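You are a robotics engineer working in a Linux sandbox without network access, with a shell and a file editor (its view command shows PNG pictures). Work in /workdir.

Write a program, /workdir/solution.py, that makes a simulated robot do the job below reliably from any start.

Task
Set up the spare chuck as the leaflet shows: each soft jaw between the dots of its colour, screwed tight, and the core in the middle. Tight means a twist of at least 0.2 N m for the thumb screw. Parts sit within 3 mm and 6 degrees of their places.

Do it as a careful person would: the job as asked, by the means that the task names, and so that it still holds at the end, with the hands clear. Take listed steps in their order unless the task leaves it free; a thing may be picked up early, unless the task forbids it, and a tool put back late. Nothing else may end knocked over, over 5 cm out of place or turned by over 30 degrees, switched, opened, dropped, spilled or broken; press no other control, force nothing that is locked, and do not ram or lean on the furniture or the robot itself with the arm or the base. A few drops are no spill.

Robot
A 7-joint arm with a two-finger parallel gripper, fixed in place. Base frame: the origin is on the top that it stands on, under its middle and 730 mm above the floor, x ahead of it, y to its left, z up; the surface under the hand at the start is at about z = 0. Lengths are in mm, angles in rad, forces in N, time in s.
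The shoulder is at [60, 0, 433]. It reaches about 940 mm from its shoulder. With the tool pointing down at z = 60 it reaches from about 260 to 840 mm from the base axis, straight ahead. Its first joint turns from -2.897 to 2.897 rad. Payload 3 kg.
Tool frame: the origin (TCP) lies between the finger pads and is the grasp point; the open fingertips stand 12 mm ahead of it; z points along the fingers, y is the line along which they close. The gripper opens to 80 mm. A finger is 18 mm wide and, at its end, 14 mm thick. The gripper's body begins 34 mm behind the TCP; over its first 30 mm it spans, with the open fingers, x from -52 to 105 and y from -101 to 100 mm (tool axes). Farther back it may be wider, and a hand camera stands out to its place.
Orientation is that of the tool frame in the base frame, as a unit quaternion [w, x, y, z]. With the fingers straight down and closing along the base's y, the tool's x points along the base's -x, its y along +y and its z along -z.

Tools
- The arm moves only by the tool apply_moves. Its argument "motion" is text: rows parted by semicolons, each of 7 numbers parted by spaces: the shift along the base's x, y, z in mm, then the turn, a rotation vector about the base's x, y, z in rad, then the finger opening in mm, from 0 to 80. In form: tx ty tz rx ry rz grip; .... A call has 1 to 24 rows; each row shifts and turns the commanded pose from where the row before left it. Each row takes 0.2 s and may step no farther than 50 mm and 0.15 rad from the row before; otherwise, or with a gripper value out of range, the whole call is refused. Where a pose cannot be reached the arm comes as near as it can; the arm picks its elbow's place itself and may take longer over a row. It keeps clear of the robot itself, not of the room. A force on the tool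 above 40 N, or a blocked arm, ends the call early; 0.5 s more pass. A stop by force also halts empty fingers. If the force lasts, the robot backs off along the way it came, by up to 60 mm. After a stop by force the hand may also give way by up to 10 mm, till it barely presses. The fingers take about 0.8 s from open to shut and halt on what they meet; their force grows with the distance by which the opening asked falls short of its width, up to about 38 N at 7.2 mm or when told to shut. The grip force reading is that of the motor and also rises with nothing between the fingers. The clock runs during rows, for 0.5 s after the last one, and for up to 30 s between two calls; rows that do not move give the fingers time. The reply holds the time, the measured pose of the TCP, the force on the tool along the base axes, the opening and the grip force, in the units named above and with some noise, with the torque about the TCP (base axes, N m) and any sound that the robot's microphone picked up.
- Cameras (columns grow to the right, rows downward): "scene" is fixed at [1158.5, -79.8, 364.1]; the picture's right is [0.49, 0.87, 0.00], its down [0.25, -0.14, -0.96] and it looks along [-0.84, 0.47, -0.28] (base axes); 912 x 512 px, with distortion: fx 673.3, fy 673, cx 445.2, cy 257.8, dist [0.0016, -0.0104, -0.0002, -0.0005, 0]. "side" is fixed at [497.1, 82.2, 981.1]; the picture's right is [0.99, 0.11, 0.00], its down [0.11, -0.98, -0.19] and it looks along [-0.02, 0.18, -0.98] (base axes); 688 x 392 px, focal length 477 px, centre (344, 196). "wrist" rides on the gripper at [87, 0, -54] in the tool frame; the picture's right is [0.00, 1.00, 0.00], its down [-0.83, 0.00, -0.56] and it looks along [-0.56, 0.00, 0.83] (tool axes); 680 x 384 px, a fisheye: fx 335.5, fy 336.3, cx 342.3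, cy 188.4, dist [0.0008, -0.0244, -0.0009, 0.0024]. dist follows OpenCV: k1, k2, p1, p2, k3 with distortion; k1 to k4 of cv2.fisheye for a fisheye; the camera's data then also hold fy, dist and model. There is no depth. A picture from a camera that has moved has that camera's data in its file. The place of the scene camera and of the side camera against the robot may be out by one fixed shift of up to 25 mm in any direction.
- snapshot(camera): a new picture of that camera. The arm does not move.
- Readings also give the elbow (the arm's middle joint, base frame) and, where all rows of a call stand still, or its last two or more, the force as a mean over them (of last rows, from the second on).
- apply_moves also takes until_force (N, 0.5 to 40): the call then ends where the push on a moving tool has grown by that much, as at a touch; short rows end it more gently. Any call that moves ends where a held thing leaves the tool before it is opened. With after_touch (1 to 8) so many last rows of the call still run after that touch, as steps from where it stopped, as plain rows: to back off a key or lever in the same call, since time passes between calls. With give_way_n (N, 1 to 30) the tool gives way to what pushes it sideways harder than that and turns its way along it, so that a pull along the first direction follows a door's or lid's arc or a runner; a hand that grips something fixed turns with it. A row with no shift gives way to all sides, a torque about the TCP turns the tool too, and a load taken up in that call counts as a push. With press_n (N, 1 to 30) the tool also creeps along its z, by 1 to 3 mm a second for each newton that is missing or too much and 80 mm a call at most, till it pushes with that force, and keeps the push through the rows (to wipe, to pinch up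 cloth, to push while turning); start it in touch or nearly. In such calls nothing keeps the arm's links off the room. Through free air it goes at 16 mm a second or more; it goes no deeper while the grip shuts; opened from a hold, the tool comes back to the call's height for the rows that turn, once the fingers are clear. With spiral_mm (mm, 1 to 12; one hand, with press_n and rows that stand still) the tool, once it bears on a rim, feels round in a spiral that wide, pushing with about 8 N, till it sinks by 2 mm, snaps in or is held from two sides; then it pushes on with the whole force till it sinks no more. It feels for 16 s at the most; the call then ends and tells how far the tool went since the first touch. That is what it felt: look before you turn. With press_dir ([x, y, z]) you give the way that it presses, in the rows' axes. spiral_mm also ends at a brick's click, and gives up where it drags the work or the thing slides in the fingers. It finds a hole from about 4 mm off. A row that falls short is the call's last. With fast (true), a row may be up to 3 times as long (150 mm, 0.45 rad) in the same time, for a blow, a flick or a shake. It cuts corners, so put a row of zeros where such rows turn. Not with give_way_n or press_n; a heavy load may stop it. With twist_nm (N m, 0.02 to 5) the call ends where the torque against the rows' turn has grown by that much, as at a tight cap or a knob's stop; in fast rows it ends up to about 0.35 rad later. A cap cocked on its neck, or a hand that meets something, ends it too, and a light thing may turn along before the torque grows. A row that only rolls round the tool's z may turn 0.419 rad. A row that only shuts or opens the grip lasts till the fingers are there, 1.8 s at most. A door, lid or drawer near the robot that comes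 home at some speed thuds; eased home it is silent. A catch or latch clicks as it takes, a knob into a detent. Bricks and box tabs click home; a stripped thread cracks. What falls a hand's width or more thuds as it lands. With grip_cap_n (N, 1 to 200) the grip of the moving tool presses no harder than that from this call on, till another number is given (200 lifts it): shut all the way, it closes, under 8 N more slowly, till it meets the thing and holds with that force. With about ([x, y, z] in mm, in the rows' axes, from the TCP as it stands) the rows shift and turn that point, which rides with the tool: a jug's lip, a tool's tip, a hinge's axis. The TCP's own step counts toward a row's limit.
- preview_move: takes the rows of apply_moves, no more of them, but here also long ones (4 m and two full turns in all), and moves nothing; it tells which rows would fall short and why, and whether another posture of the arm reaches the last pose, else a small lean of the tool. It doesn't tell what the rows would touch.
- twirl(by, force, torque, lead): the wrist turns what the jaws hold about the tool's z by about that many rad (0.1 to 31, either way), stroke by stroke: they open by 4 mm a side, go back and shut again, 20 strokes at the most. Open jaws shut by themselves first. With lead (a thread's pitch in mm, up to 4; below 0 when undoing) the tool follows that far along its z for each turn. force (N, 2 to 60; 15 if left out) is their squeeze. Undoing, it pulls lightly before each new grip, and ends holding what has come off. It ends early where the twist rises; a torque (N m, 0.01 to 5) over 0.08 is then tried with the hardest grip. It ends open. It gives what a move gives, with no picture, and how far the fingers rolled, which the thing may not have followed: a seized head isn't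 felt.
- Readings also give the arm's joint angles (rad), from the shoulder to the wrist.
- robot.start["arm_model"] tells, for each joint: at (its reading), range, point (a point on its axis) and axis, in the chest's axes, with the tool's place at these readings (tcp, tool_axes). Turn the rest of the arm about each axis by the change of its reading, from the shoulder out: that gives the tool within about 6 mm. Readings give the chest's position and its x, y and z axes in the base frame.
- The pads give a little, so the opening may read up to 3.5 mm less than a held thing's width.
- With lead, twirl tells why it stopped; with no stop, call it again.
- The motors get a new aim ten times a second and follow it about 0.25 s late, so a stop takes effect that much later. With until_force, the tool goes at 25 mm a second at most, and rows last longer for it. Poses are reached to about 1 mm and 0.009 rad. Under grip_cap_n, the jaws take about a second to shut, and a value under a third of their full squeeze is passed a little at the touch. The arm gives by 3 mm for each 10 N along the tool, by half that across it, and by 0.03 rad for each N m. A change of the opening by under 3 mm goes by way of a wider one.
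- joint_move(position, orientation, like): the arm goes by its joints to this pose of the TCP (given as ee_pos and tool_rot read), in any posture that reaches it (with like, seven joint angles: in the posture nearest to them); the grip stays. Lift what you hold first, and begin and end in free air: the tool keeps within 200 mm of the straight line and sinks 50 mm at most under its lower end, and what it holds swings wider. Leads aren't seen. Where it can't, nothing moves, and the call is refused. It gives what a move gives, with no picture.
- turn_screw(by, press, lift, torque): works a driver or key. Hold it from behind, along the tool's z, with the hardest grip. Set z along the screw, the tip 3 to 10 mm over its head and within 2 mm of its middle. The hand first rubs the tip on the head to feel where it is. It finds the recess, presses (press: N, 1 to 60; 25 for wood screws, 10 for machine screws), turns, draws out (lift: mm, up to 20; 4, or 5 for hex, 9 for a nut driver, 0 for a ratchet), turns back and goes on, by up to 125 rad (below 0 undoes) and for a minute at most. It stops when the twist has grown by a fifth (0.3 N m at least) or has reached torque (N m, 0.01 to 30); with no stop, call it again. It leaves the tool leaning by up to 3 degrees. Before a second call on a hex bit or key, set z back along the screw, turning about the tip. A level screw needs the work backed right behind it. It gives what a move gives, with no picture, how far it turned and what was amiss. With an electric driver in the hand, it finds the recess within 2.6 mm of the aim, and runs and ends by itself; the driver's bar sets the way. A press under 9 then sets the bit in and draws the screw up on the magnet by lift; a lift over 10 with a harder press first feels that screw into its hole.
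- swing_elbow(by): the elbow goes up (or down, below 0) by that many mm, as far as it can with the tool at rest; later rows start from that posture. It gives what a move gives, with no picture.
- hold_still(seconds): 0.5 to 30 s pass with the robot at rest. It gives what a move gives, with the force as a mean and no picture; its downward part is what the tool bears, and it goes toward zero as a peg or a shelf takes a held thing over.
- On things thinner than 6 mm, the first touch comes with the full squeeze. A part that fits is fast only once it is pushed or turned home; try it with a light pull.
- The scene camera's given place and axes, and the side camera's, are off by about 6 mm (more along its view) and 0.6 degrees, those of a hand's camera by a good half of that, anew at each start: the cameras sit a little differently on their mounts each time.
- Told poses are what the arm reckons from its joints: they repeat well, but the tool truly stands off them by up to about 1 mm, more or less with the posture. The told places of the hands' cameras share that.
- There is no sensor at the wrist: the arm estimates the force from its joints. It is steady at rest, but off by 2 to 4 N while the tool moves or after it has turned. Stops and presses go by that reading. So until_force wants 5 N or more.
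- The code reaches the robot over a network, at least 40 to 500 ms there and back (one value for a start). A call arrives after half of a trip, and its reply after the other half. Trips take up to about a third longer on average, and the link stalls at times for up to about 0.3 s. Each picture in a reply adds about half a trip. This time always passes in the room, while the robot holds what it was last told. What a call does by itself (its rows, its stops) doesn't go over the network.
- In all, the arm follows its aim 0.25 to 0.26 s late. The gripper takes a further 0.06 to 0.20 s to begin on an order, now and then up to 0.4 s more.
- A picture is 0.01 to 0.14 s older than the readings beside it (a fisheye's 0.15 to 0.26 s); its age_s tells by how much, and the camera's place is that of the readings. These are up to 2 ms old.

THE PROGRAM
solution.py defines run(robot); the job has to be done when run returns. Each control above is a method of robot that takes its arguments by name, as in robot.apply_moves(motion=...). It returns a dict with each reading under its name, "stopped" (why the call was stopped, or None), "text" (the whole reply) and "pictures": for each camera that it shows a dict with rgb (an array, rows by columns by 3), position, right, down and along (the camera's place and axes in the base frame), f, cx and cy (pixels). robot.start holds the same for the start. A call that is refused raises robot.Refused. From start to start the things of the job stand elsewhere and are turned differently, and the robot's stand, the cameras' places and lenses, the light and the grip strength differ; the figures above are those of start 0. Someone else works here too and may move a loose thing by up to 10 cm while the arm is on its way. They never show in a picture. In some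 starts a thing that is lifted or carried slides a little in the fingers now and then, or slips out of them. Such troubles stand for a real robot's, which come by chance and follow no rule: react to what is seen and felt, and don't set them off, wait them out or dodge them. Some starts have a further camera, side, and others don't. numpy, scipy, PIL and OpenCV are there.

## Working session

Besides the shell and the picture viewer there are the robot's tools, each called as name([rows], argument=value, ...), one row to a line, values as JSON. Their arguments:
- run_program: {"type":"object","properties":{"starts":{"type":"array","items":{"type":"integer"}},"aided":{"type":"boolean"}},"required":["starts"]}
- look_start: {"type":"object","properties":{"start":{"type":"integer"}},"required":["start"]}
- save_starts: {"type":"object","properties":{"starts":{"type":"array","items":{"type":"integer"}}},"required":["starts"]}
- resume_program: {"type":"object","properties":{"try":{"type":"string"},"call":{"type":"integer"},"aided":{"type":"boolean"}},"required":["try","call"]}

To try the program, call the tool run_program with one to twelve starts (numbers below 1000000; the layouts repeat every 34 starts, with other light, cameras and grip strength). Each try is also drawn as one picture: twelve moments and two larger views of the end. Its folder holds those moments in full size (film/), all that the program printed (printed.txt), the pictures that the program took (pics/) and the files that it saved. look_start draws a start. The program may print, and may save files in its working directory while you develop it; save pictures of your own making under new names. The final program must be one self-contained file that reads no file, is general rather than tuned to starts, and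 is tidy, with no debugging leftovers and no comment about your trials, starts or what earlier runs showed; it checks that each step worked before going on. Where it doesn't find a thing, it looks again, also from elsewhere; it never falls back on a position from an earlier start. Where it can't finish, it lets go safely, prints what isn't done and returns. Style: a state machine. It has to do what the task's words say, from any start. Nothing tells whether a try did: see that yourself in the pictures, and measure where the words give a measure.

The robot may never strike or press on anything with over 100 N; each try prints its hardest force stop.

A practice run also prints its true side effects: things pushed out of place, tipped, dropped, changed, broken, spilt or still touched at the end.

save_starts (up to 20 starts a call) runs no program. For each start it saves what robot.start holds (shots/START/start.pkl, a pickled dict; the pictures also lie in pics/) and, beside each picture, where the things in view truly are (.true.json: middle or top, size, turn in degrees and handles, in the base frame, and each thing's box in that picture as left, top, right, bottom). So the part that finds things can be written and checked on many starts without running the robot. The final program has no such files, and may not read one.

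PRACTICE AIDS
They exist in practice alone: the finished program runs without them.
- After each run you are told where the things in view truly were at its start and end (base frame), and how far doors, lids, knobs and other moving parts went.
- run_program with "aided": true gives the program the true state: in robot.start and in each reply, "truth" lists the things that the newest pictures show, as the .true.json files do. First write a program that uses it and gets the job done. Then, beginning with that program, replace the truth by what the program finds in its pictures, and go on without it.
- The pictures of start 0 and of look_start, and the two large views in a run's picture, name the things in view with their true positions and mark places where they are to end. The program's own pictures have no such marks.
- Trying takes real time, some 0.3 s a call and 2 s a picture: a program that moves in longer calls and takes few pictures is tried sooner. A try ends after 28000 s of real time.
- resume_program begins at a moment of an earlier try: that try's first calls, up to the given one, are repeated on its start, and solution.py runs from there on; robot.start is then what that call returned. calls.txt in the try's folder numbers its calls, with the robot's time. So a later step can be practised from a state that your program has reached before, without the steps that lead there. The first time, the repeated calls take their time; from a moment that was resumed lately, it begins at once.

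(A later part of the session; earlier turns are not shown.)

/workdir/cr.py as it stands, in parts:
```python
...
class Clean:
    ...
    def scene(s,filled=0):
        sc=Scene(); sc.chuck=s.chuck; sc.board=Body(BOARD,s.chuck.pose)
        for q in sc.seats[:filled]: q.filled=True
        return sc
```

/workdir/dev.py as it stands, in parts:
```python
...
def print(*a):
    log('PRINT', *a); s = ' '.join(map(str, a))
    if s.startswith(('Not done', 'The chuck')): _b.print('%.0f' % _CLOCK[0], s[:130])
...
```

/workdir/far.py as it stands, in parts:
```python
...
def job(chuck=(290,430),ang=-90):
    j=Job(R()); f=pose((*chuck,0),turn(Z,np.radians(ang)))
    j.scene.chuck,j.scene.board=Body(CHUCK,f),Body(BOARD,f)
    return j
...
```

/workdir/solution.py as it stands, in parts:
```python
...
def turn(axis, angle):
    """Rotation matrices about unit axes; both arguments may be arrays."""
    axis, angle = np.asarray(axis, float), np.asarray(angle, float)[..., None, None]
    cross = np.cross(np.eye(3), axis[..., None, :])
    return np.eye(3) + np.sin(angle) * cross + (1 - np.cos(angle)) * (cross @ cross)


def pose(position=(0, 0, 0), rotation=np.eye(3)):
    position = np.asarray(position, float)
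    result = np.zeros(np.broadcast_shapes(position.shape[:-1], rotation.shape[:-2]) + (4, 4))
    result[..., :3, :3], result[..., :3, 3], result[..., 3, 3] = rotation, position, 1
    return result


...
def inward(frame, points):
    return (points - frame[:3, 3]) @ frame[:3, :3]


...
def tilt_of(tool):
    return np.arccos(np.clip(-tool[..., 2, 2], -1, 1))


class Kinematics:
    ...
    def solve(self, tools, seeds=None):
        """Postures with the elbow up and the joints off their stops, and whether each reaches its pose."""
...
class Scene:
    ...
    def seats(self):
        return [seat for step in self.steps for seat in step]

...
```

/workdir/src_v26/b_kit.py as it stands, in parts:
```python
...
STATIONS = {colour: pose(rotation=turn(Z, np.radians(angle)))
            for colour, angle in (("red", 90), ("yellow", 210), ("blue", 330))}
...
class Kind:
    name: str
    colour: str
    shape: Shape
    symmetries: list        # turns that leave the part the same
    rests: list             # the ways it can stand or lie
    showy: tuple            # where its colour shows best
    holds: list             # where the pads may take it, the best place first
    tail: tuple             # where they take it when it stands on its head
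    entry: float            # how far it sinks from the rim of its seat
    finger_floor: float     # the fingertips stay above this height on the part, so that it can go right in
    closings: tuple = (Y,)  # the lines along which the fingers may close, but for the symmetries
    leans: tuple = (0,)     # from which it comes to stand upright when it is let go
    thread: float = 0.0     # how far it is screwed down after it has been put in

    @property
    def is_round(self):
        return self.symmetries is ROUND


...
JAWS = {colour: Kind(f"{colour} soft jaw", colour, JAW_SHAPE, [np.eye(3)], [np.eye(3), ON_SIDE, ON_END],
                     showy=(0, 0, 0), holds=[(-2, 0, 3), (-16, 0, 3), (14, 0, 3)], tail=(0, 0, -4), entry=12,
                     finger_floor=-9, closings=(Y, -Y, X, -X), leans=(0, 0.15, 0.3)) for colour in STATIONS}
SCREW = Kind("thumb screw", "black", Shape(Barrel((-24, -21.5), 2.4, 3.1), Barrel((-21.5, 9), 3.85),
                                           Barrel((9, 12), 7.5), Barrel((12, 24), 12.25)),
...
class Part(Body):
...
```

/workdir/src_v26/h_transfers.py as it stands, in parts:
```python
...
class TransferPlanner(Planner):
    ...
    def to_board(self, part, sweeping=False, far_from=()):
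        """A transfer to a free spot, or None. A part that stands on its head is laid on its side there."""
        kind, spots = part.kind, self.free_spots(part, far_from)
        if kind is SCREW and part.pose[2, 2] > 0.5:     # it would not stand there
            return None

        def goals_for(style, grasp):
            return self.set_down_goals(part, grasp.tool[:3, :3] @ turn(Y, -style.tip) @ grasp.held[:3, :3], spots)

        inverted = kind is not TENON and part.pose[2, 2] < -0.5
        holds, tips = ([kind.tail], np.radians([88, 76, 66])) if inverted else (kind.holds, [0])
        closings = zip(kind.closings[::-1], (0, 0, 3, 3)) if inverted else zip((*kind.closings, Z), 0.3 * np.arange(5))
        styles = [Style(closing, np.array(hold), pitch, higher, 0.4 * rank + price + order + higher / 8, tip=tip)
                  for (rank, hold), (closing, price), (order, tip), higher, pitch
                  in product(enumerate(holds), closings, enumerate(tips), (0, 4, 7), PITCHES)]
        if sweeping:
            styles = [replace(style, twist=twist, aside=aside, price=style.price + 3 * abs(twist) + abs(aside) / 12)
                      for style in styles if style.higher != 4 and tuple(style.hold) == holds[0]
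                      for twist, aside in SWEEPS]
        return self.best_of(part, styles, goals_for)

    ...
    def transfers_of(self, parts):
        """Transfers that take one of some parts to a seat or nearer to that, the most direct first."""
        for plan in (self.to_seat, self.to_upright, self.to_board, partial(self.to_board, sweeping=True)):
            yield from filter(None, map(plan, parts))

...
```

```bash
cd /workdir; export OMP_NUM_THREADS=1 OPENBLAS_NUM_THREADS=1; python3 - <<'EOF'
def rep(p,a,b):
    s=open(p).read(); assert s.count(a)==1,a; open(p,'w').write(s.replace(a,b))
rep('src/b_kit.py','''    thread: float = 0.0     # how far it is screwed down after it has been put in
''','''    thread: float = 0.0     # how far it is screwed down after it has been put in
    ends: tuple = ()        # where the pads take it to fetch it from the edge of the arm's reach
''')
rep('src/b_kit.py','''closings=(Y, -Y, X, -X), leans=(0, 0.15, 0.3)) for colour in STATIONS}
''','''closings=(Y, -Y, X, -X), leans=(0, 0.15, 0.3), ends=((-26, 0, 3), (26, 0, 3)))
        for colour in STATIONS}
''')
rep('src/h_transfers.py','''        holds, tips = ([kind.tail], np.radians([88, 76, 66])) if inverted else (kind.holds, [0])
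''','''        holds, tips = ([kind.tail], np.radians([88, 76, 66])) if inverted else ([*kind.holds, *kind.ends], [0])
''')
EOF
./build.sh; diff final_v3.py solution.py; awk 'length>120' solution.py | wc -l
cat > far3.py <<'EOF'
from far import *
import sys
j=job(); K=j.arm.kinematics
for s in j.scene.seats[:4]: s.filled=True
k=JAWS['yellow']
for x,y,a in eval(sys.argv[1]):
    p=Part(k.shape,pose((x,y,20),turn(Z,np.radians(a))),k); j.scene.loose=[p]
    t0=time.time(); t=next(j.planner.transfers_of([p]),None)
    print((x,y,a),round(np.hypot(x-60,y)),t and (round(t.price,1),'seat' if t.goal.seat else 'board','tilt',round(np.degrees(tilt_of(t.grasp.tool))),'hold',inward(p.pose,t.grasp.tool[None,:3,3])[0],'q',K.solve(t.grasp.tool[None])[0][0],'goal',t.goal.pose[:3,3]),round(time.time()-t0,1),flush=True)
EOF
nproc; timeout 280 python3 far3.py "[(408,795,81),(408,795,-99)]" & timeout 280 python3 far3.py "[(408,797,81),(400,790,50)]" & timeout 280 python3 far3.py "[(335,777,74),(395,785,110)]" & wait
```

```text
269a270
>     ends: tuple = ()        # where the pads take it to fetch it from the edge of the arm's reach
287c288,289
<                      finger_floor=-9, closings=(Y, -Y, X, -X), leans=(0, 0.15, 0.3)) for colour in STATIONS}
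---
>                      finger_floor=-9, closings=(Y, -Y, X, -X), leans=(0, 0.15, 0.3), ends=((-26, 0, 3), (26, 0, 3)))
>         for colour in STATIONS}
1490c1492
<         holds, tips = ([kind.tail], np.radians([88, 76, 66])) if inverted else (kind.holds, [0])
---
>         holds, tips = ([kind.tail], np.radians([88, 76, 66])) if inverted else ([*kind.holds, *kind.ends], [0])
0
1
(335, 777, 74) 824 (np.float64(2.4), 'seat', 'tilt', 20, 'hold', array([-16.  ,   0.  ,   5.35]), 'q', array([ 1.22,  1.41,  0.01,  0.95,  0.04,  0.44, -0.1 ]), 'goal', array([265.5 , 472.44,  74.  ])) 5.6
(408, 797, 81) 870 (np.float64(5.8), 'board', 'tilt', 35, 'hold', array([-26.,  -0.,  10.]), 'q', array([ 1.  ,  1.61,  0.33,  0.7 , -0.14,  0.28, -3.54]), 'goal', array([410.  , 130.  ,  20.25])) 17.3
(408, 795, 81) 868 (np.float64(5.8), 'board', 'tilt', 35, 'hold', array([-26.,  -0.,  10.]), 'q', array([ 0.98,  1.6 ,  0.34,  0.74, -0.16,  0.26, -3.53]), 'goal', array([410.  , 130.  ,  20.25])) 18.1
(400, 790, 50) 860 (np.float64(4.6), 'seat', 'tilt', 40, 'hold', array([-16.  ,  -0.  ,   5.98]), 'q', array([ 1.2 ,  1.62, -0.12,  0.67, -0.54,  0.23, -2.28]), 'goal', array([265.5 , 472.44,  74.  ])) 7.8
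(395, 785, 110) 853 None 22.7
(408, 795, -99) 868 (np.float64(5.9), 'board', 'tilt', 35, 'hold', array([26.,  0., 10.]), 'q', array([ 0.98,  1.6 ,  0.34,  0.74, -0.16,  0.26, -3.53]), 'goal', array([410.  , 130.  ,  20.25])) 13.2
```

run_program(starts=[261,264,265,266,267,268,269,270,271,272,273,274], aided=false)

```text
start 261: the program ran to its end; ended at 1228 s after 523 calls; force stops 0; side effects: none; picture: runs/038_start261/film.png
truly, at the start (base frame, mm): depth stop middle [320.0, 79.0, 28.0], turned 78.0 degrees; tenon block middle [181.0, 282.0, 19.0], turned 101.0 degrees; red soft jaw middle [331.0, 672.0, 20.0], turned -9.0 degrees; tenon block middle [404.0, 608.0, 19.0], turned 176.0 degrees; yellow soft jaw middle [335.0, 777.0, 20.0], turned 74.0 degrees; tenon block middle [225.0, 814.0, 19.0], turned -165.0 degrees; blue soft jaw middle [338.0, 572.0, 20.0], turned -164.0 degrees; round mould core middle [373.0, 179.0, 35.0], turned 22.0 degrees; thumb screw middle [250.0, 260.0, 33.0], turned -90.0 degrees; thumb screw middle [250.0, 195.0, 33.0], turned -90.0 degrees; thumb screw middle [250.0, 130.0, 33.0], turned -90.0 degrees; chuck leaflet middle [593.0, 430.0, 133.0], turned -90.0 degrees; spare chuck middle [290.0, 430.0, 35.0], turned -90.0 degrees; chuck kit board middle [320.0, 430.0, 21.0], turned -90.0 degrees
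truly, at the end (base frame, mm): depth stop middle [290.0, 429.0, 52.0], turned 83.0 degrees; tenon block middle [272.0, 398.0, 63.0], turned 150.0 degrees; red soft jaw middle [339.0, 429.0, 74.0], turned 1.0 degrees; tenon block middle [271.0, 462.0, 63.0], turned -150.0 degrees; yellow soft jaw middle [265.0, 473.0, 74.0], turned 120.0 degrees; tenon block middle [327.0, 429.0, 63.0], turned 90.0 degrees; blue soft jaw middle [266.0, 387.0, 74.0], turned -120.0 degrees; round mould core middle [289.0, 430.0, 98.0], turned 54.0 degrees; thumb screw middle [351.0, 429.0, 77.0], turned -124.0 degrees; thumb screw middle [259.0, 377.0, 77.0], turned -128.0 degrees; thumb screw middle [260.0, 482.0, 77.0], turned 129.0 degrees; spare chuck middle [290.0, 430.0, 35.0], turned -90.0 degrees; chuck kit board middle [320.0, 430.0, 21.0], turned -90.0 degrees; chuck leaflet middle [593.0, 430.0, 133.0], turned -90.0 degrees
depth stop: in place
tenon block at yellow: in place
tenon block at red: in place
tenon block at blue: in place
red soft jaw: in place
pick: the fingers are 6 mm apart, not on the yellow soft jaw
yellow soft jaw: in place
pick: lifting was stopped: stopped in row 9: the held thing left the tool; the commanded pose is now the measured one
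blue soft jaw: in place
pick: lifting was stopped: stopped in row 6: the held thing left the tool; the commanded pose is now the measured one
thumb screw at blue: in place
thumb screw at blue: tight
thumb screw at red: in place
thumb screw at red: tight
thumb screw at yellow: in place
thumb screw at yellow: tight
core: in place
The chuck is set up.

start 264: the program ran to its end; ended at 1486 s after 571 calls; force stops 0; side effects: none; picture: runs/038_start264/film.png
truly, at the start (base frame, mm): depth stop middle [774.0, 455.0, 28.0], turned -59.0 degrees; tenon block middle [574.0, 181.0, 19.0], turned 48.0 degrees; red soft jaw middle [241.0, 359.0, 20.0], turned 91.0 degrees; tenon block middle [400.0, 150.0, 11.0], turned -3.0 degrees; yellow soft jaw middle [170.0, 348.0, 20.0], turned 90.0 degrees; tenon block middle [184.0, 141.0, 11.0], turned 54.0 degrees; blue soft jaw middle [300.0, 348.0, 20.0], turned 90.0 degrees; round mould core middle [732.0, 389.0, 35.0], turned 134.0 degrees; thumb screw middle [640.0, 250.0, 33.0], turned 0.0 degrees; thumb screw middle [705.0, 250.0, 33.0], turned 0.0 degrees; thumb screw middle [764.0, 267.0, 33.0], turned -27.0 degrees; spare chuck middle [470.0, 290.0, 35.0], turned 0.0 degrees; chuck kit board middle [470.0, 320.0, 21.0], turned 0.0 degrees
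truly, at the end (base frame, mm): depth stop middle [470.0, 289.0, 52.0], turned -178.0 degrees; tenon block middle [437.0, 271.0, 63.0], turned 119.0 degrees; red soft jaw middle [470.0, 338.0, 74.0], turned 90.0 degrees; tenon block middle [501.0, 270.0, 63.0], turned 59.0 degrees; yellow soft jaw middle [427.0, 265.0, 74.0], turned -151.0 degrees; tenon block middle [470.0, 326.0, 63.0], turned -1.0 degrees; blue soft jaw middle [512.0, 265.0, 74.0], turned -31.0 degrees; round mould core middle [470.0, 290.0, 98.0], turned 29.0 degrees; thumb screw middle [417.0, 259.0, 77.0], turned -30.0 degrees; thumb screw middle [522.0, 258.0, 77.0], turned -8.0 degrees; thumb screw middle [470.0, 350.0, 77.0], turned 42.0 degrees; spare chuck middle [470.0, 289.0, 35.0], turned -1.0 degrees; chuck kit board middle [470.0, 320.0, 21.0], turned 0.0 degrees; chuck leaflet middle [470.0, 593.0, 133.0], turned 0.0 degrees
depth stop: in place
tenon block at blue: in place
tenon block at yellow: in place
insert: a move was stopped: the held thing left the tool; the commanded pose is now the measured one
tenon block at red: in place
red soft jaw: in place
the yellow soft jaw has slid in the fingers
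insert: the yellow soft jaw does not go in
the yellow soft jaw has slid in the fingers
yellow soft jaw: in place
blue soft jaw: in place
thumb screw at red: in place
thumb screw at red: tight
thumb screw at blue: in place
thumb screw at blue: tight
thumb screw at yellow: in place
thumb screw at yellow: tight
core: in place
The chuck is set up.

start 265: the program ran to its end; ended at 1173 s after 427 calls; force stops 0; side effects: none; picture: runs/038_start265/film.png
truly, at the start (base frame, mm): depth stop middle [726.0, 303.0, 28.0], turned -131.0 degrees; tenon block middle [74.0, 344.0, 19.0], turned 152.0 degrees; red soft jaw middle [235.0, 348.0, 20.0], turned 90.0 degrees; tenon block middle [175.0, 290.0, 19.0], turned -48.0 degrees; yellow soft jaw middle [170.0, 348.0, 20.0], turned 90.0 degrees; tenon block middle [231.0, 398.0, 19.0], turned -20.0 degrees; blue soft jaw middle [301.0, 347.0, 20.0], turned -26.0 degrees; round mould core middle [740.0, 370.0, 35.0], turned 0.0 degrees; thumb screw middle [640.0, 250.0, 33.0], turned 0.0 degrees; thumb screw middle [705.0, 250.0, 33.0], turned 0.0 degrees; thumb screw middle [787.0, 234.0, 33.0], turned 57.0 degrees; spare chuck middle [470.0, 290.0, 35.0], turned 0.0 degrees; chuck kit board middle [470.0, 320.0, 21.0], turned 0.0 degrees
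truly, at the end (base frame, mm): depth stop middle [470.0, 289.0, 52.0], turned -148.0 degrees; tenon block middle [470.0, 326.0, 63.0], turned 90.0 degrees; red soft jaw middle [470.0, 339.0, 74.0], turned 91.0 degrees; tenon block middle [438.0, 271.0, 63.0], turned -60.0 degrees; yellow soft jaw middle [427.0, 265.0, 74.0], turned -150.0 degrees; tenon block middle [502.0, 270.0, 63.0], turned -119.0 degrees; blue soft jaw middle [513.0, 265.0, 74.0], turned -29.0 degrees; round mould core middle [469.0, 289.0, 98.0], turned -88.0 degrees; thumb screw middle [417.0, 259.0, 77.0], turned 4.0 degrees; thumb screw middle [470.0, 350.0, 77.0], turned -34.0 degrees; thumb screw middle [523.0, 259.0, 77.0], turned 30.0 degrees; spare chuck middle [470.0, 289.0, 35.0], turned 0.0 degrees; chuck kit board middle [470.0, 320.0, 21.0], turned 0.0 degrees; chuck leaflet middle [473.0, 603.0, 133.0], turned 0.0 degrees
depth stop: in place
tenon block at blue: in place
tenon block at yellow: in place
tenon block at red: in place
red soft jaw: in place
yellow soft jaw: in place
blue soft jaw: in place
the thumb screw has slid in the fingers
thumb screw at blue: in place
thumb screw at blue: tight
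thumb screw at red: in place
thumb screw at red: tight
thumb screw at yellow: in place
thumb screw at yellow: tight
core: in place
The chuck is set up.

start 266: the program ran to its end; ended at 1120 s after 442 calls; force stops 0; side effects: none; picture: runs/038_start266/film.png
truly, at the start (base frame, mm): depth stop middle [415.0, 334.0, 28.0], turned -104.0 degrees; tenon block middle [167.0, 289.0, 19.0], turned 159.0 degrees; red soft jaw middle [359.0, 672.0, 20.0], turned -143.0 degrees; tenon block middle [217.0, 612.0, 19.0], turned -121.0 degrees; yellow soft jaw middle [359.0, 771.0, 20.0], turned -114.0 degrees; tenon block middle [466.0, 488.0, 19.0], turned -67.0 degrees; blue soft jaw middle [348.0, 569.0, 20.0], turned 0.0 degrees; round mould core middle [350.0, 151.0, 35.0], turned 108.0 degrees; thumb screw middle [266.0, 244.0, 33.0], turned -162.0 degrees; thumb screw middle [250.0, 195.0, 33.0], turned -90.0 degrees; thumb screw middle [250.0, 130.0, 33.0], turned -90.0 degrees; spare chuck middle [290.0, 430.0, 35.0], turned -90.0 degrees; chuck kit board middle [320.0, 430.0, 21.0], turned -90.0 degrees
truly, at the end (base frame, mm): depth stop middle [291.0, 430.0, 52.0], turned -89.0 degrees; tenon block middle [272.0, 461.0, 63.0], turned 30.0 degrees; red soft jaw middle [340.0, 429.0, 74.0], turned 0.0 degrees; tenon block middle [328.0, 429.0, 63.0], turned 180.0 degrees; yellow soft jaw middle [266.0, 472.0, 74.0], turned 120.0 degrees; tenon block middle [272.0, 398.0, 63.0], turned 150.0 degrees; blue soft jaw middle [266.0, 387.0, 74.0], turned -121.0 degrees; round mould core middle [289.0, 430.0, 98.0], turned 174.0 degrees; thumb screw middle [260.0, 377.0, 77.0], turned -116.0 degrees; thumb screw middle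 [260.0, 483.0, 77.0], turned -130.0 degrees; thumb screw middle [351.0, 430.0, 77.0], turned -114.0 degrees; spare chuck middle [290.0, 430.0, 35.0], turned -90.0 degrees; chuck kit board middle [320.0, 430.0, 21.0], turned -90.0 degrees; chuck leaflet middle [593.0, 430.0, 133.0], turned -90.0 degrees
depth stop: in place
tenon block at yellow: in place
tenon block at red: in place
tenon block at blue: in place
red soft jaw: in place
yellow soft jaw: in place
approach: the blue soft jaw is not seen where it was
blue soft jaw: in place
thumb screw at blue: in place
thumb screw at blue: tight
thumb screw at yellow: in place
thumb screw at yellow: tight
thumb screw at red: in place
thumb screw at red: tight
core: in place
The chuck is set up.

start 267: the program ran to its end; ended at 1227 s after 455 calls; force stops 0; side effects: none; picture: runs/038_start267/film.png
truly, at the start (base frame, mm): depth stop middle [653.0, 337.0, 28.0], turned 123.0 degrees; tenon block middle [151.0, 208.0, 19.0], turned 112.0 degrees; red soft jaw middle [235.0, 348.0, 20.0], turned 90.0 degrees; tenon block middle [357.0, 467.0, 19.0], turned -18.0 degrees; yellow soft jaw middle [85.0, 357.0, 20.0], turned -129.0 degrees; tenon block middle [253.0, 449.0, 19.0], turned 66.0 degrees; blue soft jaw middle [330.0, 338.0, 20.0], turned -62.0 degrees; round mould core middle [740.0, 370.0, 35.0], turned 0.0 degrees; thumb screw middle [640.0, 250.0, 33.0], turned 0.0 degrees; thumb screw middle [705.0, 250.0, 33.0], turned 0.0 degrees; thumb screw middle [776.0, 268.0, 33.0], turned 60.0 degrees; spare chuck middle [470.0, 290.0, 35.0], turned 0.0 degrees; chuck kit board middle [470.0, 320.0, 21.0], turned 0.0 degrees
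truly, at the end (base frame, mm): depth stop middle [470.0, 289.0, 52.0], turned 109.0 degrees; tenon block middle [438.0, 272.0, 63.0], turned 120.0 degrees; red soft jaw middle [470.0, 339.0, 74.0], turned 90.0 degrees; tenon block middle [470.0, 327.0, 63.0], turned 0.0 degrees; yellow soft jaw middle [428.0, 266.0, 74.0], turned -150.0 degrees; tenon block middle [502.0, 271.0, 63.0], turned 150.0 degrees; blue soft jaw middle [512.0, 265.0, 74.0], turned -30.0 degrees; round mould core middle [470.0, 290.0, 98.0], turned 152.0 degrees; thumb screw middle [417.0, 259.0, 77.0], turned 45.0 degrees; thumb screw middle [470.0, 351.0, 77.0], turned -32.0 degrees; thumb screw middle [523.0, 259.0, 77.0], turned 133.0 degrees; spare chuck middle [470.0, 290.0, 35.0], turned 0.0 degrees; chuck kit board middle [470.0, 320.0, 21.0], turned 0.0 degrees; chuck leaflet middle [470.0, 593.0, 133.0], turned 0.0 degrees
depth stop: in place
tenon block at blue: in place
tenon block at yellow: in place
tenon block at red: in place
red soft jaw: in place
yellow soft jaw: in place
blue soft jaw: in place
the thumb screw has slid in the fingers
thumb screw at blue: in place
thumb screw at blue: tight
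thumb screw at red: in place
thumb screw at red: tight
pick: lifting was stopped: stopped in row 8: the held thing left the tool; the commanded pose is now the measured one
thumb screw at yellow: in place
thumb screw at yellow: tight
core: in place
The chuck is set up.

start 268: the program ran to its end; ended at 1128 s after 429 calls; force stops 0; side effects: none; picture: runs/038_start268/film.png
truly, at the start (base frame, mm): depth stop middle [427.0, 277.0, 28.0], turned -10.0 degrees; tenon block middle [322.0, 274.0, 19.0], turned -27.0 degrees; red soft jaw middle [348.0, 615.0, 20.0], turned 0.0 degrees; tenon block middle [171.0, 745.0, 19.0], turned 14.0 degrees; yellow soft jaw middle [331.0, 700.0, 20.0], turned 41.0 degrees; tenon block middle [398.0, 403.0, 19.0], turned 136.0 degrees; blue soft jaw middle [348.0, 550.0, 20.0], turned 0.0 degrees; round mould core middle [353.0, 120.0, 35.0], turned 131.0 degrees; thumb screw middle [250.0, 210.0, 33.0], turned -90.0 degrees; thumb screw middle [267.0, 126.0, 33.0], turned 34.0 degrees; thumb screw middle [250.0, 80.0, 33.0], turned -90.0 degrees
truly, at the end (base frame, mm): depth stop middle [291.0, 380.0, 52.0], turned 35.0 degrees; tenon block middle [272.0, 348.0, 63.0], turned 60.0 degrees; red soft jaw middle [339.0, 380.0, 74.0], turned 0.0 degrees; tenon block middle [327.0, 380.0, 63.0], turned 0.0 degrees; yellow soft jaw middle [266.0, 423.0, 74.0], turned 120.0 degrees; tenon block middle [272.0, 412.0, 63.0], turned -150.0 degrees; blue soft jaw middle [266.0, 337.0, 74.0], turned -120.0 degrees; round mould core middle [291.0, 379.0, 98.0], turned -153.0 degrees; thumb screw middle [260.0, 433.0, 77.0], turned -25.0 degrees; thumb screw middle [260.0, 327.0, 77.0], turned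 76.0 degrees; thumb screw middle [351.0, 380.0, 77.0], turned -105.0 degrees; spare chuck middle [290.0, 380.0, 35.0], turned -90.0 degrees; chuck kit board middle [320.0, 380.0, 21.0], turned -90.0 degrees; chuck leaflet middle [593.0, 380.0, 133.0], turned -90.0 degrees
depth stop: in place
tenon block at yellow: in place
tenon block at red: in place
tenon block at blue: in place
red soft jaw: in place
yellow soft jaw: in place
blue soft jaw: in place
thumb screw at blue: in place
thumb screw at blue: tight
thumb screw at yellow: in place
thumb screw at yellow: tight
thumb screw at red: in place
thumb screw at red: tight
core: in place
The chuck is set up.

start 269: the program ran to its end; ended at 1029 s after 429 calls; force stops 0; side effects: none; picture: runs/038_start269/film.png
truly, at the start (base frame, mm): depth stop middle [556.0, 310.0, 28.0], turned -142.0 degrees; tenon block middle [402.0, 86.0, 19.0], turned -171.0 degrees; red soft jaw middle [331.0, 241.0, 20.0], turned -156.0 degrees; tenon block middle [483.0, 326.0, 19.0], turned -14.0 degrees; yellow soft jaw middle [248.0, 236.0, 20.0], turned 23.0 degrees; tenon block middle [332.0, 133.0, 19.0], turned -6.0 degrees; blue soft jaw middle [400.0, 248.0, 20.0], turned 90.0 degrees; round mould core middle [840.0, 270.0, 35.0], turned 0.0 degrees; thumb screw middle [740.0, 150.0, 33.0], turned 0.0 degrees; thumb screw middle [805.0, 150.0, 33.0], turned 0.0 degrees; thumb screw middle [860.0, 132.0, 33.0], turned -169.0 degrees; spare chuck middle [570.0, 190.0, 35.0], turned 0.0 degrees
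truly, at the end (base frame, mm): depth stop middle [569.0, 190.0, 52.0], turned -168.0 degrees; tenon block middle [538.0, 171.0, 63.0], turned -150.0 degrees; red soft jaw middle [570.0, 239.0, 74.0], turned 90.0 degrees; tenon block middle [570.0, 227.0, 63.0], turned -1.0 degrees; yellow soft jaw middle [527.0, 166.0, 74.0], turned -151.0 degrees; tenon block middle [602.0, 171.0, 63.0], turned -30.0 degrees; blue soft jaw middle [613.0, 165.0, 74.0], turned -29.0 degrees; round mould core middle [570.0, 190.0, 98.0], turned -106.0 degrees; thumb screw middle [517.0, 160.0, 77.0], turned -21.0 degrees; thumb screw middle [570.0, 251.0, 77.0], turned -32.0 degrees; thumb screw middle [622.0, 159.0, 77.0], turned 157.0 degrees; spare chuck middle [570.0, 190.0, 35.0], turned 0.0 degrees; chuck kit board middle [570.0, 220.0, 21.0], turned 0.0 degrees; chuck leaflet middle [570.0, 492.0, 133.0], turned 0.0 degrees
depth stop: in place
tenon block at blue: in place
tenon block at red: in place
tenon block at yellow: in place
red soft jaw: in place
yellow soft jaw: in place
blue soft jaw: in place
thumb screw at blue: in place
thumb screw at blue: tight
thumb screw at red: in place
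thumb screw at red: tight
thumb screw at yellow: in place
thumb screw at yellow: tight
core: in place
The chuck is set up.

start 270: the program ran to its end; ended at 1164 s after 447 calls; force stops 0; side effects: none; picture: runs/038_start270/film.png
truly, at the start (base frame, mm): depth stop middle [690.0, 254.0, 28.0], turned 138.0 degrees; tenon block middle [195.0, 301.0, 19.0], turned -16.0 degrees; red soft jaw middle [335.0, 248.0, 20.0], turned 90.0 degrees; tenon block middle [288.0, 303.0, 19.0], turned -93.0 degrees; yellow soft jaw middle [248.0, 229.0, 20.0], turned 161.0 degrees; tenon block middle [186.0, 210.0, 19.0], turned -43.0 degrees; blue soft jaw middle [415.0, 231.0, 20.0], turned -172.0 degrees; round mould core middle [827.0, 264.0, 35.0], turned 30.0 degrees; thumb screw middle [740.0, 150.0, 33.0], turned 0.0 degrees; thumb screw middle [805.0, 150.0, 33.0], turned 0.0 degrees; thumb screw middle [874.0, 133.0, 33.0], turned 19.0 degrees; spare chuck middle [570.0, 190.0, 35.0], turned 0.0 degrees; chuck kit board middle [570.0, 220.0, 21.0], turned 0.0 degrees
truly, at the end (base frame, mm): depth stop middle [570.0, 189.0, 52.0], turned 140.0 degrees; tenon block middle [538.0, 172.0, 63.0], turned 120.0 degrees; red soft jaw middle [570.0, 239.0, 74.0], turned 91.0 degrees; tenon block middle [570.0, 226.0, 63.0], turned -180.0 degrees; yellow soft jaw middle [527.0, 166.0, 74.0], turned -150.0 degrees; tenon block middle [602.0, 171.0, 63.0], turned -120.0 degrees; blue soft jaw middle [613.0, 165.0, 74.0], turned -30.0 degrees; round mould core middle [570.0, 190.0, 98.0], turned -75.0 degrees; thumb screw middle [517.0, 159.0, 77.0], turned -5.0 degrees; thumb screw middle [570.0, 251.0, 77.0], turned -48.0 degrees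; thumb screw middle [622.0, 159.0, 77.0], turned 111.0 degrees; spare chuck middle [570.0, 190.0, 35.0], turned 0.0 degrees; chuck kit board middle [570.0, 220.0, 21.0], turned 0.0 degrees; chuck leaflet middle [570.0, 492.0, 133.0], turned 0.0 degrees
depth stop: in place
tenon block at blue: in place
tenon block at red: in place
tenon block at yellow: in place
red soft jaw: in place
yellow soft jaw: in place
blue soft jaw: in place
thumb screw at blue: in place
thumb screw at blue: tight
thumb screw at red: in place
thumb screw at red: tight
thumb screw at yellow: in place
thumb screw at yellow: tight
core: in place
The chuck is set up.

start 271: the program ran to its end; ended at 1198 s after 486 calls; force stops 0; side effects: none; picture: runs/038_start271/film.png
truly, at the start (base frame, mm): depth stop middle [713.0, 102.0, 28.0], turned 128.0 degrees; tenon block middle [383.0, 306.0, 19.0], turned 159.0 degrees; red soft jaw middle [335.0, 248.0, 20.0], turned 90.0 degrees; tenon block middle [377.0, 333.0, 19.0], turned 87.0 degrees; yellow soft jaw middle [250.0, 233.0, 20.0], turned -21.0 degrees; tenon block middle [442.0, 235.0, 19.0], turned 121.0 degrees; blue soft jaw middle [400.0, 248.0, 20.0], turned 90.0 degrees; round mould core middle [840.0, 270.0, 35.0], turned 0.0 degrees; thumb screw middle [657.0, 148.0, 32.0], turned -79.0 degrees; thumb screw middle [805.0, 150.0, 33.0], turned 0.0 degrees; thumb screw middle [870.0, 150.0, 33.0], turned 0.0 degrees; spare chuck middle [570.0, 190.0, 35.0], turned 0.0 degrees; chuck leaflet middle [570.0, 492.0, 133.0], turned 0.0 degrees; chuck kit board middle [570.0, 220.0, 21.0], turned 0.0 degrees
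truly, at the end (base frame, mm): depth stop middle [570.0, 190.0, 52.0], turned 95.0 degrees; tenon block middle [602.0, 171.0, 63.0], turned -120.0 degrees; red soft jaw middle [570.0, 238.0, 74.0], turned 89.0 degrees; tenon block middle [570.0, 227.0, 63.0], turned 89.0 degrees; yellow soft jaw middle [528.0, 165.0, 74.0], turned -150.0 degrees; tenon block middle [538.0, 171.0, 63.0], turned 120.0 degrees; blue soft jaw middle [613.0, 165.0, 74.0], turned -31.0 degrees; round mould core middle [571.0, 189.0, 98.0], turned -104.0 degrees; thumb screw middle [517.0, 159.0, 77.0], turned -39.0 degrees; thumb screw middle [623.0, 159.0, 77.0], turned -71.0 degrees; thumb screw middle [570.0, 250.0, 77.0], turned 43.0 degrees; spare chuck middle [570.0, 189.0, 35.0], turned 0.0 degrees; chuck kit board middle [570.0, 220.0, 21.0], turned 0.0 degrees; chuck leaflet middle [570.0, 492.0, 133.0], turned 0.0 degrees
depth stop: in place
tenon block at blue: in place
tenon block at red: in place
tenon block at yellow: in place
red soft jaw: in place
yellow soft jaw: in place
blue soft jaw: in place
thumb screw at blue: in place
thumb screw at blue: tight
pick: lifting was stopped: stopped in row 7: the held thing left the tool; the commanded pose is now the measured one
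thumb screw at red: in place
thumb screw at red: tight
thumb screw at yellow: in place
thumb screw at yellow: tight
core: in place
The chuck is set up.

start 272: the program ran to its end; ended at 1039 s after 423 calls; force stops 0; side effects: none; picture: runs/038_start272/film.png
truly, at the start (base frame, mm): depth stop middle [714.0, 424.0, 28.0], turned 119.0 degrees; tenon block middle [434.0, 145.0, 11.0], turned -151.0 degrees; red soft jaw middle [222.0, 347.0, 20.0], turned -126.0 degrees; tenon block middle [105.0, 332.0, 19.0], turned -16.0 degrees; yellow soft jaw middle [170.0, 348.0, 20.0], turned 90.0 degrees; tenon block middle [294.0, 138.0, 6.0], turned -10.0 degrees; blue soft jaw middle [343.0, 366.0, 20.0], turned 67.0 degrees; round mould core middle [740.0, 370.0, 35.0], turned 0.0 degrees; thumb screw middle [640.0, 250.0, 33.0], turned 0.0 degrees; thumb screw middle [705.0, 250.0, 33.0], turned 0.0 degrees; thumb screw middle [770.0, 250.0, 33.0], turned 0.0 degrees; chuck leaflet middle [455.0, 592.0, 133.0], turned 0.0 degrees; spare chuck middle [470.0, 290.0, 35.0], turned 0.0 degrees; chuck kit board middle [470.0, 320.0, 21.0], turned 0.0 degrees
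truly, at the end (base frame, mm): depth stop middle [470.0, 290.0, 52.0], turned 134.0 degrees; tenon block middle [470.0, 326.0, 63.0], turned -180.0 degrees; red soft jaw middle [470.0, 338.0, 74.0], turned 90.0 degrees; tenon block middle [438.0, 271.0, 63.0], turned -60.0 degrees; yellow soft jaw middle [428.0, 265.0, 74.0], turned -150.0 degrees; tenon block middle [502.0, 270.0, 63.0], turned -120.0 degrees; blue soft jaw middle [513.0, 264.0, 74.0], turned -30.0 degrees; round mould core middle [470.0, 289.0, 98.0], turned -90.0 degrees; thumb screw middle [417.0, 259.0, 77.0], turned -3.0 degrees; thumb screw middle [523.0, 259.0, 77.0], turned -61.0 degrees; thumb screw middle [470.0, 350.0, 77.0], turned -66.0 degrees; spare chuck middle [470.0, 289.0, 35.0], turned 0.0 degrees; chuck kit board middle [470.0, 320.0, 21.0], turned 0.0 degrees; chuck leaflet middle [455.0, 592.0, 133.0], turned 0.0 degrees
depth stop: in place
tenon block at blue: in place
tenon block at yellow: in place
tenon block at red: in place
red soft jaw: in place
yellow soft jaw: in place
blue soft jaw: in place
thumb screw at blue: in place
thumb screw at blue: tight
thumb screw at red: in place
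thumb screw at red: tight
thumb screw at yellow: in place
thumb screw at yellow: tight
core: in place
The chuck is set up.

start 273: the program ran to its end; ended at 1167 s after 464 calls; force stops 1, the hardest at 40 N; side effects: none; picture: runs/038_start273/film.png
truly, at the start (base frame, mm): depth stop middle [426.0, 118.0, 28.0], turned 133.0 degrees; tenon block middle [414.0, 333.0, 19.0], turned 81.0 degrees; red soft jaw middle [348.0, 665.0, 20.0], turned 0.0 degrees; tenon block middle [297.0, 542.0, 19.0], turned -24.0 degrees; yellow soft jaw middle [348.0, 730.0, 20.0], turned 0.0 degrees; tenon block middle [380.0, 772.0, 19.0], turned 94.0 degrees; blue soft jaw middle [331.0, 601.0, 20.0], turned -147.0 degrees; round mould core middle [370.0, 160.0, 35.0], turned -90.0 degrees; thumb screw middle [250.0, 260.0, 33.0], turned -90.0 degrees; thumb screw middle [266.0, 193.0, 33.0], turned -81.0 degrees; thumb screw middle [250.0, 130.0, 33.0], turned -90.0 degrees; chuck leaflet middle [592.0, 475.0, 133.0], turned -90.0 degrees; chuck kit board middle [320.0, 430.0, 21.0], turned -90.0 degrees; spare chuck middle [290.0, 430.0, 35.0], turned -90.0 degrees
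truly, at the end (base frame, mm): depth stop middle [290.0, 430.0, 52.0], turned 163.0 degrees; tenon block middle [327.0, 430.0, 63.0], turned 90.0 degrees; red soft jaw middle [339.0, 430.0, 74.0], turned -2.0 degrees; tenon block middle [271.0, 462.0, 63.0], turned -149.0 degrees; yellow soft jaw middle [266.0, 473.0, 74.0], turned 120.0 degrees; tenon block middle [272.0, 398.0, 63.0], turned -30.0 degrees; blue soft jaw middle [266.0, 387.0, 74.0], turned -120.0 degrees; round mould core middle [290.0, 430.0, 98.0], turned -63.0 degrees; thumb screw middle [260.0, 483.0, 77.0], turned -9.0 degrees; thumb screw middle [260.0, 377.0, 77.0], turned -26.0 degrees; thumb screw middle [351.0, 430.0, 77.0], turned -92.0 degrees; spare chuck middle [290.0, 430.0, 35.0], turned -90.0 degrees; chuck kit board middle [320.0, 430.0, 21.0], turned -90.0 degrees; chuck leaflet middle [592.0, 475.0, 133.0], turned -90.0 degrees
depth stop: in place
tenon block at yellow: in place
tenon block at red: in place
tenon block at blue: in place
red soft jaw: in place
yellow soft jaw: in place
blue soft jaw: in place
thumb screw at blue: in place
thumb screw at blue: tight
thumb screw at red: in place
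thumb screw at red: tight
thumb screw at yellow: in place
thumb screw at yellow: tight
the core has slid in the fingers
core: in place
The chuck is set up.

start 274: the program ran to its end; ended at 1146 s after 465 calls; force stops 0; side effects: none; picture: runs/038_start274/film.png
truly, at the start (base frame, mm): depth stop middle [274.0, -458.0, 28.0], turned -27.0 degrees; tenon block middle [729.0, -373.0, 19.0], turned 179.0 degrees; red soft jaw middle [615.0, -348.0, 20.0], turned -90.0 degrees; tenon block middle [666.0, -296.0, 19.0], turned -49.0 degrees; yellow soft jaw middle [680.0, -348.0, 20.0], turned -90.0 degrees; tenon block middle [714.0, -340.0, 19.0], turned 162.0 degrees; blue soft jaw middle [536.0, -333.0, 20.0], turned -57.0 degrees; round mould core middle [110.0, -370.0, 35.0], turned 180.0 degrees; thumb screw middle [210.0, -250.0, 33.0], turned -180.0 degrees; thumb screw middle [159.0, -267.0, 33.0], turned 81.0 degrees; thumb screw middle [80.0, -250.0, 33.0], turned -180.0 degrees; spare chuck middle [380.0, -290.0, 35.0], turned 180.0 degrees; chuck kit board middle [380.0, -320.0, 21.0], turned 180.0 degrees
truly, at the end (base frame, mm): depth stop middle [379.0, -290.0, 52.0], turned -27.0 degrees; tenon block middle [411.0, -271.0, 63.0], turned 119.0 degrees; red soft jaw middle [379.0, -339.0, 74.0], turned -91.0 degrees; tenon block middle [347.0, -271.0, 63.0], turned -31.0 degrees; yellow soft jaw middle [422.0, -265.0, 74.0], turned 29.0 degrees; tenon block middle [379.0, -327.0, 63.0], turned -90.0 degrees; blue soft jaw middle [337.0, -265.0, 74.0], turned 150.0 degrees; round mould core middle [380.0, -288.0, 98.0], turned -120.0 degrees; thumb screw middle [432.0, -260.0, 77.0], turned -6.0 degrees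; thumb screw middle [327.0, -259.0, 77.0], turned 102.0 degrees; thumb screw middle [379.0, -351.0, 77.0], turned -161.0 degrees; spare chuck middle [379.0, -290.0, 35.0], turned 180.0 degrees; chuck kit board middle [380.0, -320.0, 21.0], turned 180.0 degrees; chuck leaflet middle [380.0, -593.0, 133.0], turned 180.0 degrees
depth stop: in place
tenon block at blue: in place
pick: the fingers are 0 mm apart, not on the tenon block
tenon block at red: in place
tenon block at yellow: in place
red soft jaw: in place
yellow soft jaw: in place
blue soft jaw: in place
the thumb screw has slid in the fingers
thumb screw at blue: in place
thumb screw at blue: tight
thumb screw at yellow: in place
thumb screw at yellow: tight
thumb screw at red: in place
thumb screw at red: tight
core: in place
The chuck is set up.
```

```bash
cd /workdir && md5sum solution.py lib.py final_v3.py 2>&1; wc -l solution.py; ls; cat tw5.py; python3 tw5.py 038
```

```text
9d4d203b252b48983e336245b665afb3  solution.py
9d4d203b252b48983e336245b665afb3  lib.py
dad686b3c7a998888a9ddc43812fc50f  final_v3.py
2164 solution.py
build.sh
c210.pkl
cal0.npy
chk.py
collect.py
cr.py
data.py
dev.py
dragtest.py
dragx.py
drop.py
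e1.py
ed.py
eg.py
ev.sh
exlib.py
far.py
far2.py
far3.py
final_v1.py
final_v2.py
final_v3.py
geo.py
inhand.pkl
lib.py
log.txt
meas.py
mont.py
ns.py
o1.txt
o2.txt
pics
pr.sh
probe.py
prof.py
rows.npy
rp.py
runs
shots
solution.py
src
src_v18
src_v20
src_v21
src_v22
src_v23
src_v24
src_v25
src_v26
start0
t1.py
t10.py
t11.py
t12.py
t13.py
t14.py
t15.py
t16.py
t17.py
t18.py
t19.py
t2.py
t20.py
t21.py
t22.py
t23.py
t24.py
t25.py
t26.py
t27.py
t28.py
t29.py
t3.py
t30.py
t31.py
t32.py
t33.py
t34.py
t35.py
t36.py
t37.py
t38.py
t39.py
t4.py
t40.py
t41.py
t42.py
t43.py
t44.py
t45.py
t46.py
t47.py
t48.py
t49.py
t5.py
t50.py
t51.py
t52.py
t53.py
t54.py
t6.py
t7.py
t8.py
t9.py
tab.py
ten_a.pkl
ten_b.pkl
ten_c.pkl
ten_d.pkl
tools_truth.py
tw.py
tw2.py
tw3.py
tw4.py
tw5.py
unused.py
viz.py
w37.py
wind.py
x1.py
x2.py
import sys,glob
for d in sorted(glob.glob(f'runs/{sys.argv[1]}_*')):
    L=[l.split() for l in open(d+'/calls.txt') if l[:1].isdigit()]
    T=[(int(l[0]),float(l[1])-float(p[1])) for p,l in zip(L,L[1:]) if l[-1]=='twirl']; g=[[T[0]]]
    for a,b in zip(T,T[1:]):
        (g[-1].append(b) if b[0]-a[0]<20 else g.append([b]))
    print(d,[[round(t) for _,t in x] for x in g])
runs/038_start261 [[64, 65, 41], [64, 66, 20], [66, 64, 20]]
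runs/038_start264 [[63, 63, 19], [63, 64, 17], [64, 64, 76, 66, 69, 41]]
runs/038_start265 [[66, 67, 18], [68, 67, 19], [66, 66, 30]]
runs/038_start266 [[67, 66, 29], [65, 65, 48], [66, 66, 33]]
runs/038_start267 [[64, 64, 18], [64, 64, 17], [64, 64, 27]]
runs/038_start268 [[64, 64, 17], [62, 62, 58], [63, 63, 19]]
runs/038_start269 [[65, 65, 19], [65, 66, 19], [65, 66, 17]]
runs/038_start270 [[66, 67, 18], [68, 66, 20], [68, 67, 53]]
runs/038_start271 [[64, 65, 31], [65, 65, 19], [64, 66, 28]]
runs/038_start272 [[64, 64, 18], [64, 64, 16], [63, 62, 27]]
runs/038_start273 [[65, 66, 28], [65, 65, 17], [65, 65, 18]]
runs/038_start274 [[66, 67, 67], [65, 65, 36], [66, 66, 19]]
```

```bash
cd /workdir && cp solution.py final_v4.py; ls runs/038_start264 runs/038_start264/film | head -50; cat runs/038_start264/printed.txt; for d in runs/038_*; do echo == $d; cat $d/printed.txt | tail -8; done; cat wind.py
```

```text
runs/038_start264:
calls.txt
film
film.png
pics
printed.txt
solution.py

runs/038_start264/film:
00_0s.png
01_38s.png
02_84s.png
03_122s.png
04_169s.png
05_242s.png
06_380s.png
07_521s.png
08_818s.png
09_1039s.png
10_1283s.png
11_1486s.png
depth stop: in place
tenon block at blue: in place
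tenon block at yellow: in place
insert: a move was stopped: the held thing left the tool; the commanded pose is now the measured one
tenon block at red: in place
red soft jaw: in place
the yellow soft jaw has slid in the fingers
insert: the yellow soft jaw does not go in
the yellow soft jaw has slid in the fingers
yellow soft jaw: in place
blue soft jaw: in place
thumb screw at red: in place
thumb screw at red: tight
thumb screw at blue: in place
thumb screw at blue: tight
thumb screw at yellow: in place
thumb screw at yellow: tight
core: in place
The chuck is set up.
== runs/038_start261
thumb screw at blue: in place
thumb screw at blue: tight
thumb screw at red: in place
thumb screw at red: tight
thumb screw at yellow: in place
thumb screw at yellow: tight
core: in place
The chuck is set up.
== runs/038_start264
thumb screw at red: in place
thumb screw at red: tight
thumb screw at blue: in place
thumb screw at blue: tight
thumb screw at yellow: in place
thumb screw at yellow: tight
core: in place
The chuck is set up.
== runs/038_start265
thumb screw at blue: in place
thumb screw at blue: tight
thumb screw at red: in place
thumb screw at red: tight
thumb screw at yellow: in place
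thumb screw at yellow: tight
core: in place
The chuck is set up.
== runs/038_start266
thumb screw at blue: in place
thumb screw at blue: tight
thumb screw at yellow: in place
thumb screw at yellow: tight
thumb screw at red: in place
thumb screw at red: tight
core: in place
The chuck is set up.
== runs/038_start267
thumb screw at blue: tight
thumb screw at red: in place
thumb screw at red: tight
pick: lifting was stopped: stopped in row 8: the held thing left the tool; the commanded pose is now the measured one
thumb screw at yellow: in place
thumb screw at yellow: tight
core: in place
The chuck is set up.
== runs/038_start268
thumb screw at blue: in place
thumb screw at blue: tight
thumb screw at yellow: in place
thumb screw at yellow: tight
thumb screw at red: in place
thumb screw at red: tight
core: in place
The chuck is set up.
== runs/038_start269
thumb screw at blue: in place
thumb screw at blue: tight
thumb screw at red: in place
thumb screw at red: tight
thumb screw at yellow: in place
thumb screw at yellow: tight
core: in place
The chuck is set up.
== runs/038_start270
thumb screw at blue: in place
thumb screw at blue: tight
thumb screw at red: in place
thumb screw at red: tight
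thumb screw at yellow: in place
thumb screw at yellow: tight
core: in place
The chuck is set up.
== runs/038_start271
thumb screw at blue: tight
pick: lifting was stopped: stopped in row 7: the held thing left the tool; the commanded pose is now the measured one
thumb screw at red: in place
thumb screw at red: tight
thumb screw at yellow: in place
thumb screw at yellow: tight
core: in place
The chuck is set up.
== runs/038_start272
thumb screw at blue: in place
thumb screw at blue: tight
thumb screw at red: in place
thumb screw at red: tight
thumb screw at yellow: in place
thumb screw at yellow: tight
core: in place
The chuck is set up.
== runs/038_start273
thumb screw at blue: tight
thumb screw at red: in place
thumb screw at red: tight
thumb screw at yellow: in place
thumb screw at yellow: tight
the core has slid in the fingers
core: in place
The chuck is set up.
== runs/038_start274
thumb screw at blue: in place
thumb screw at blue: tight
thumb screw at yellow: in place
thumb screw at yellow: tight
thumb screw at red: in place
thumb screw at red: tight
core: in place
The chuck is set up.
"""wind-up of each screw: true end yaw minus its yaw when put in (true start yaw + the hand's turn)"""
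import glob,os,json,sys,numpy as np
def check(run,screws):
    d=f'runs/{run}'
    pics=sorted(glob.glob(d+'/pics/*_wrist.json'),key=lambda f:int(os.path.basename(f).split('_')[0]))[1:]
    T=[]
    s=np.radians(34.2)
    for f in pics:
        j=json.load(open(f)); R=np.c_[j['right'],j['down'],j['along']]@np.c_[(0,1,0),(-np.cos(s),0,-np.sin(s)),(-np.sin(s),0,np.cos(s))].T
        T.append((R,np.array(j['position'])-R@(86.6,0,-53.2)))
    res=[]
    for x,y,a,ex,ey,b in screws:
        found=None
        for (R,p),(R2,p2) in zip(T,T[1:]):
            v=np.array([x,y,51])-p; off=np.linalg.norm(v-(v@R[:,2])*R[:,2])
            if off<7 and 30<v@R[:,2]<130 and np.hypot(p2[0]-ex,p2[1]-ey)<25:
                D=R2@R.T; found=(b-a-np.degrees(np.arctan2(D[1,0],D[0,0]))+180)%360-180
        res.append('?' if found is None else round(found))
    print(run,res)
A=[(640,250,0),(705,250,0),(770,250,0)]
def z(s,e): return [a+b for a,b in zip(s,e)]
if __name__=='__main__':
    print('controls')
    B=[(290,-64,-135),(244,-110,-135),(198,-156,-135)]
    check('033_start228',z(B,[(454,87,86),(379,13,145),(481,-16,106)]))
    check('033_start229',z(B,[(454,87,-156),(379,12,-144),(481,-15,111)]))
    check('033_start232',z([(266,244,-162),(250,195,-90),(250,130,-90)],[(351,429,-97),(260,482,-126),(260,377,-98)]))
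    print('fixed file')
    check('035_start240',z([(210,-250,-180),(159,-267,81),(80,-250,-180)],[(433,-260,-159),(327,-259,122),(379,-351,38)]))
    check('035_start241',z(A,[(470,350,-51),(522,259,-64),(417,259,-17)]))
    check('035_start242',z(A,[(417,259,-40),(470,351,-46),(523,259,-3)]))
    check('035_start243',z(A,[(470,350,-45),(522,258,-65),(417,259,0)]))
    check('035_start244',z(A,[(470,350,-64),(522,259,-62),(417,259,-8)]))
    check('035_start245',z(A,[(471,350,-67),(523,258,-70),(417,259,-1)]))
    check('035_start246',z(A,[(417,259,7),(523,259,-45),(470,350,-30)]))
    check('035_start247',z(A,[(417,259,-13),(523,259,-68),(470,351,-43)]))
    check('035_start248',z([(638,266,118)]+A[1:],[(523,259,118),(470,351,-47),(417,259,-6)]))
    check('035_start249',z(A[:2]+[(765,231,-101)],[(417,259,-49),(523,259,-66),(470,350,-142)]))
    check('035_start250',z([(690,200,0),(755,200,0),(820,200,0)],[(520,300,-52),(572,208,-69),(466,209,-37)]))
    check('035_start251',z(A[:2]+[(850,226,89)],[(470,350,-47),(523,259,-77),(417,259,-152)]))
```

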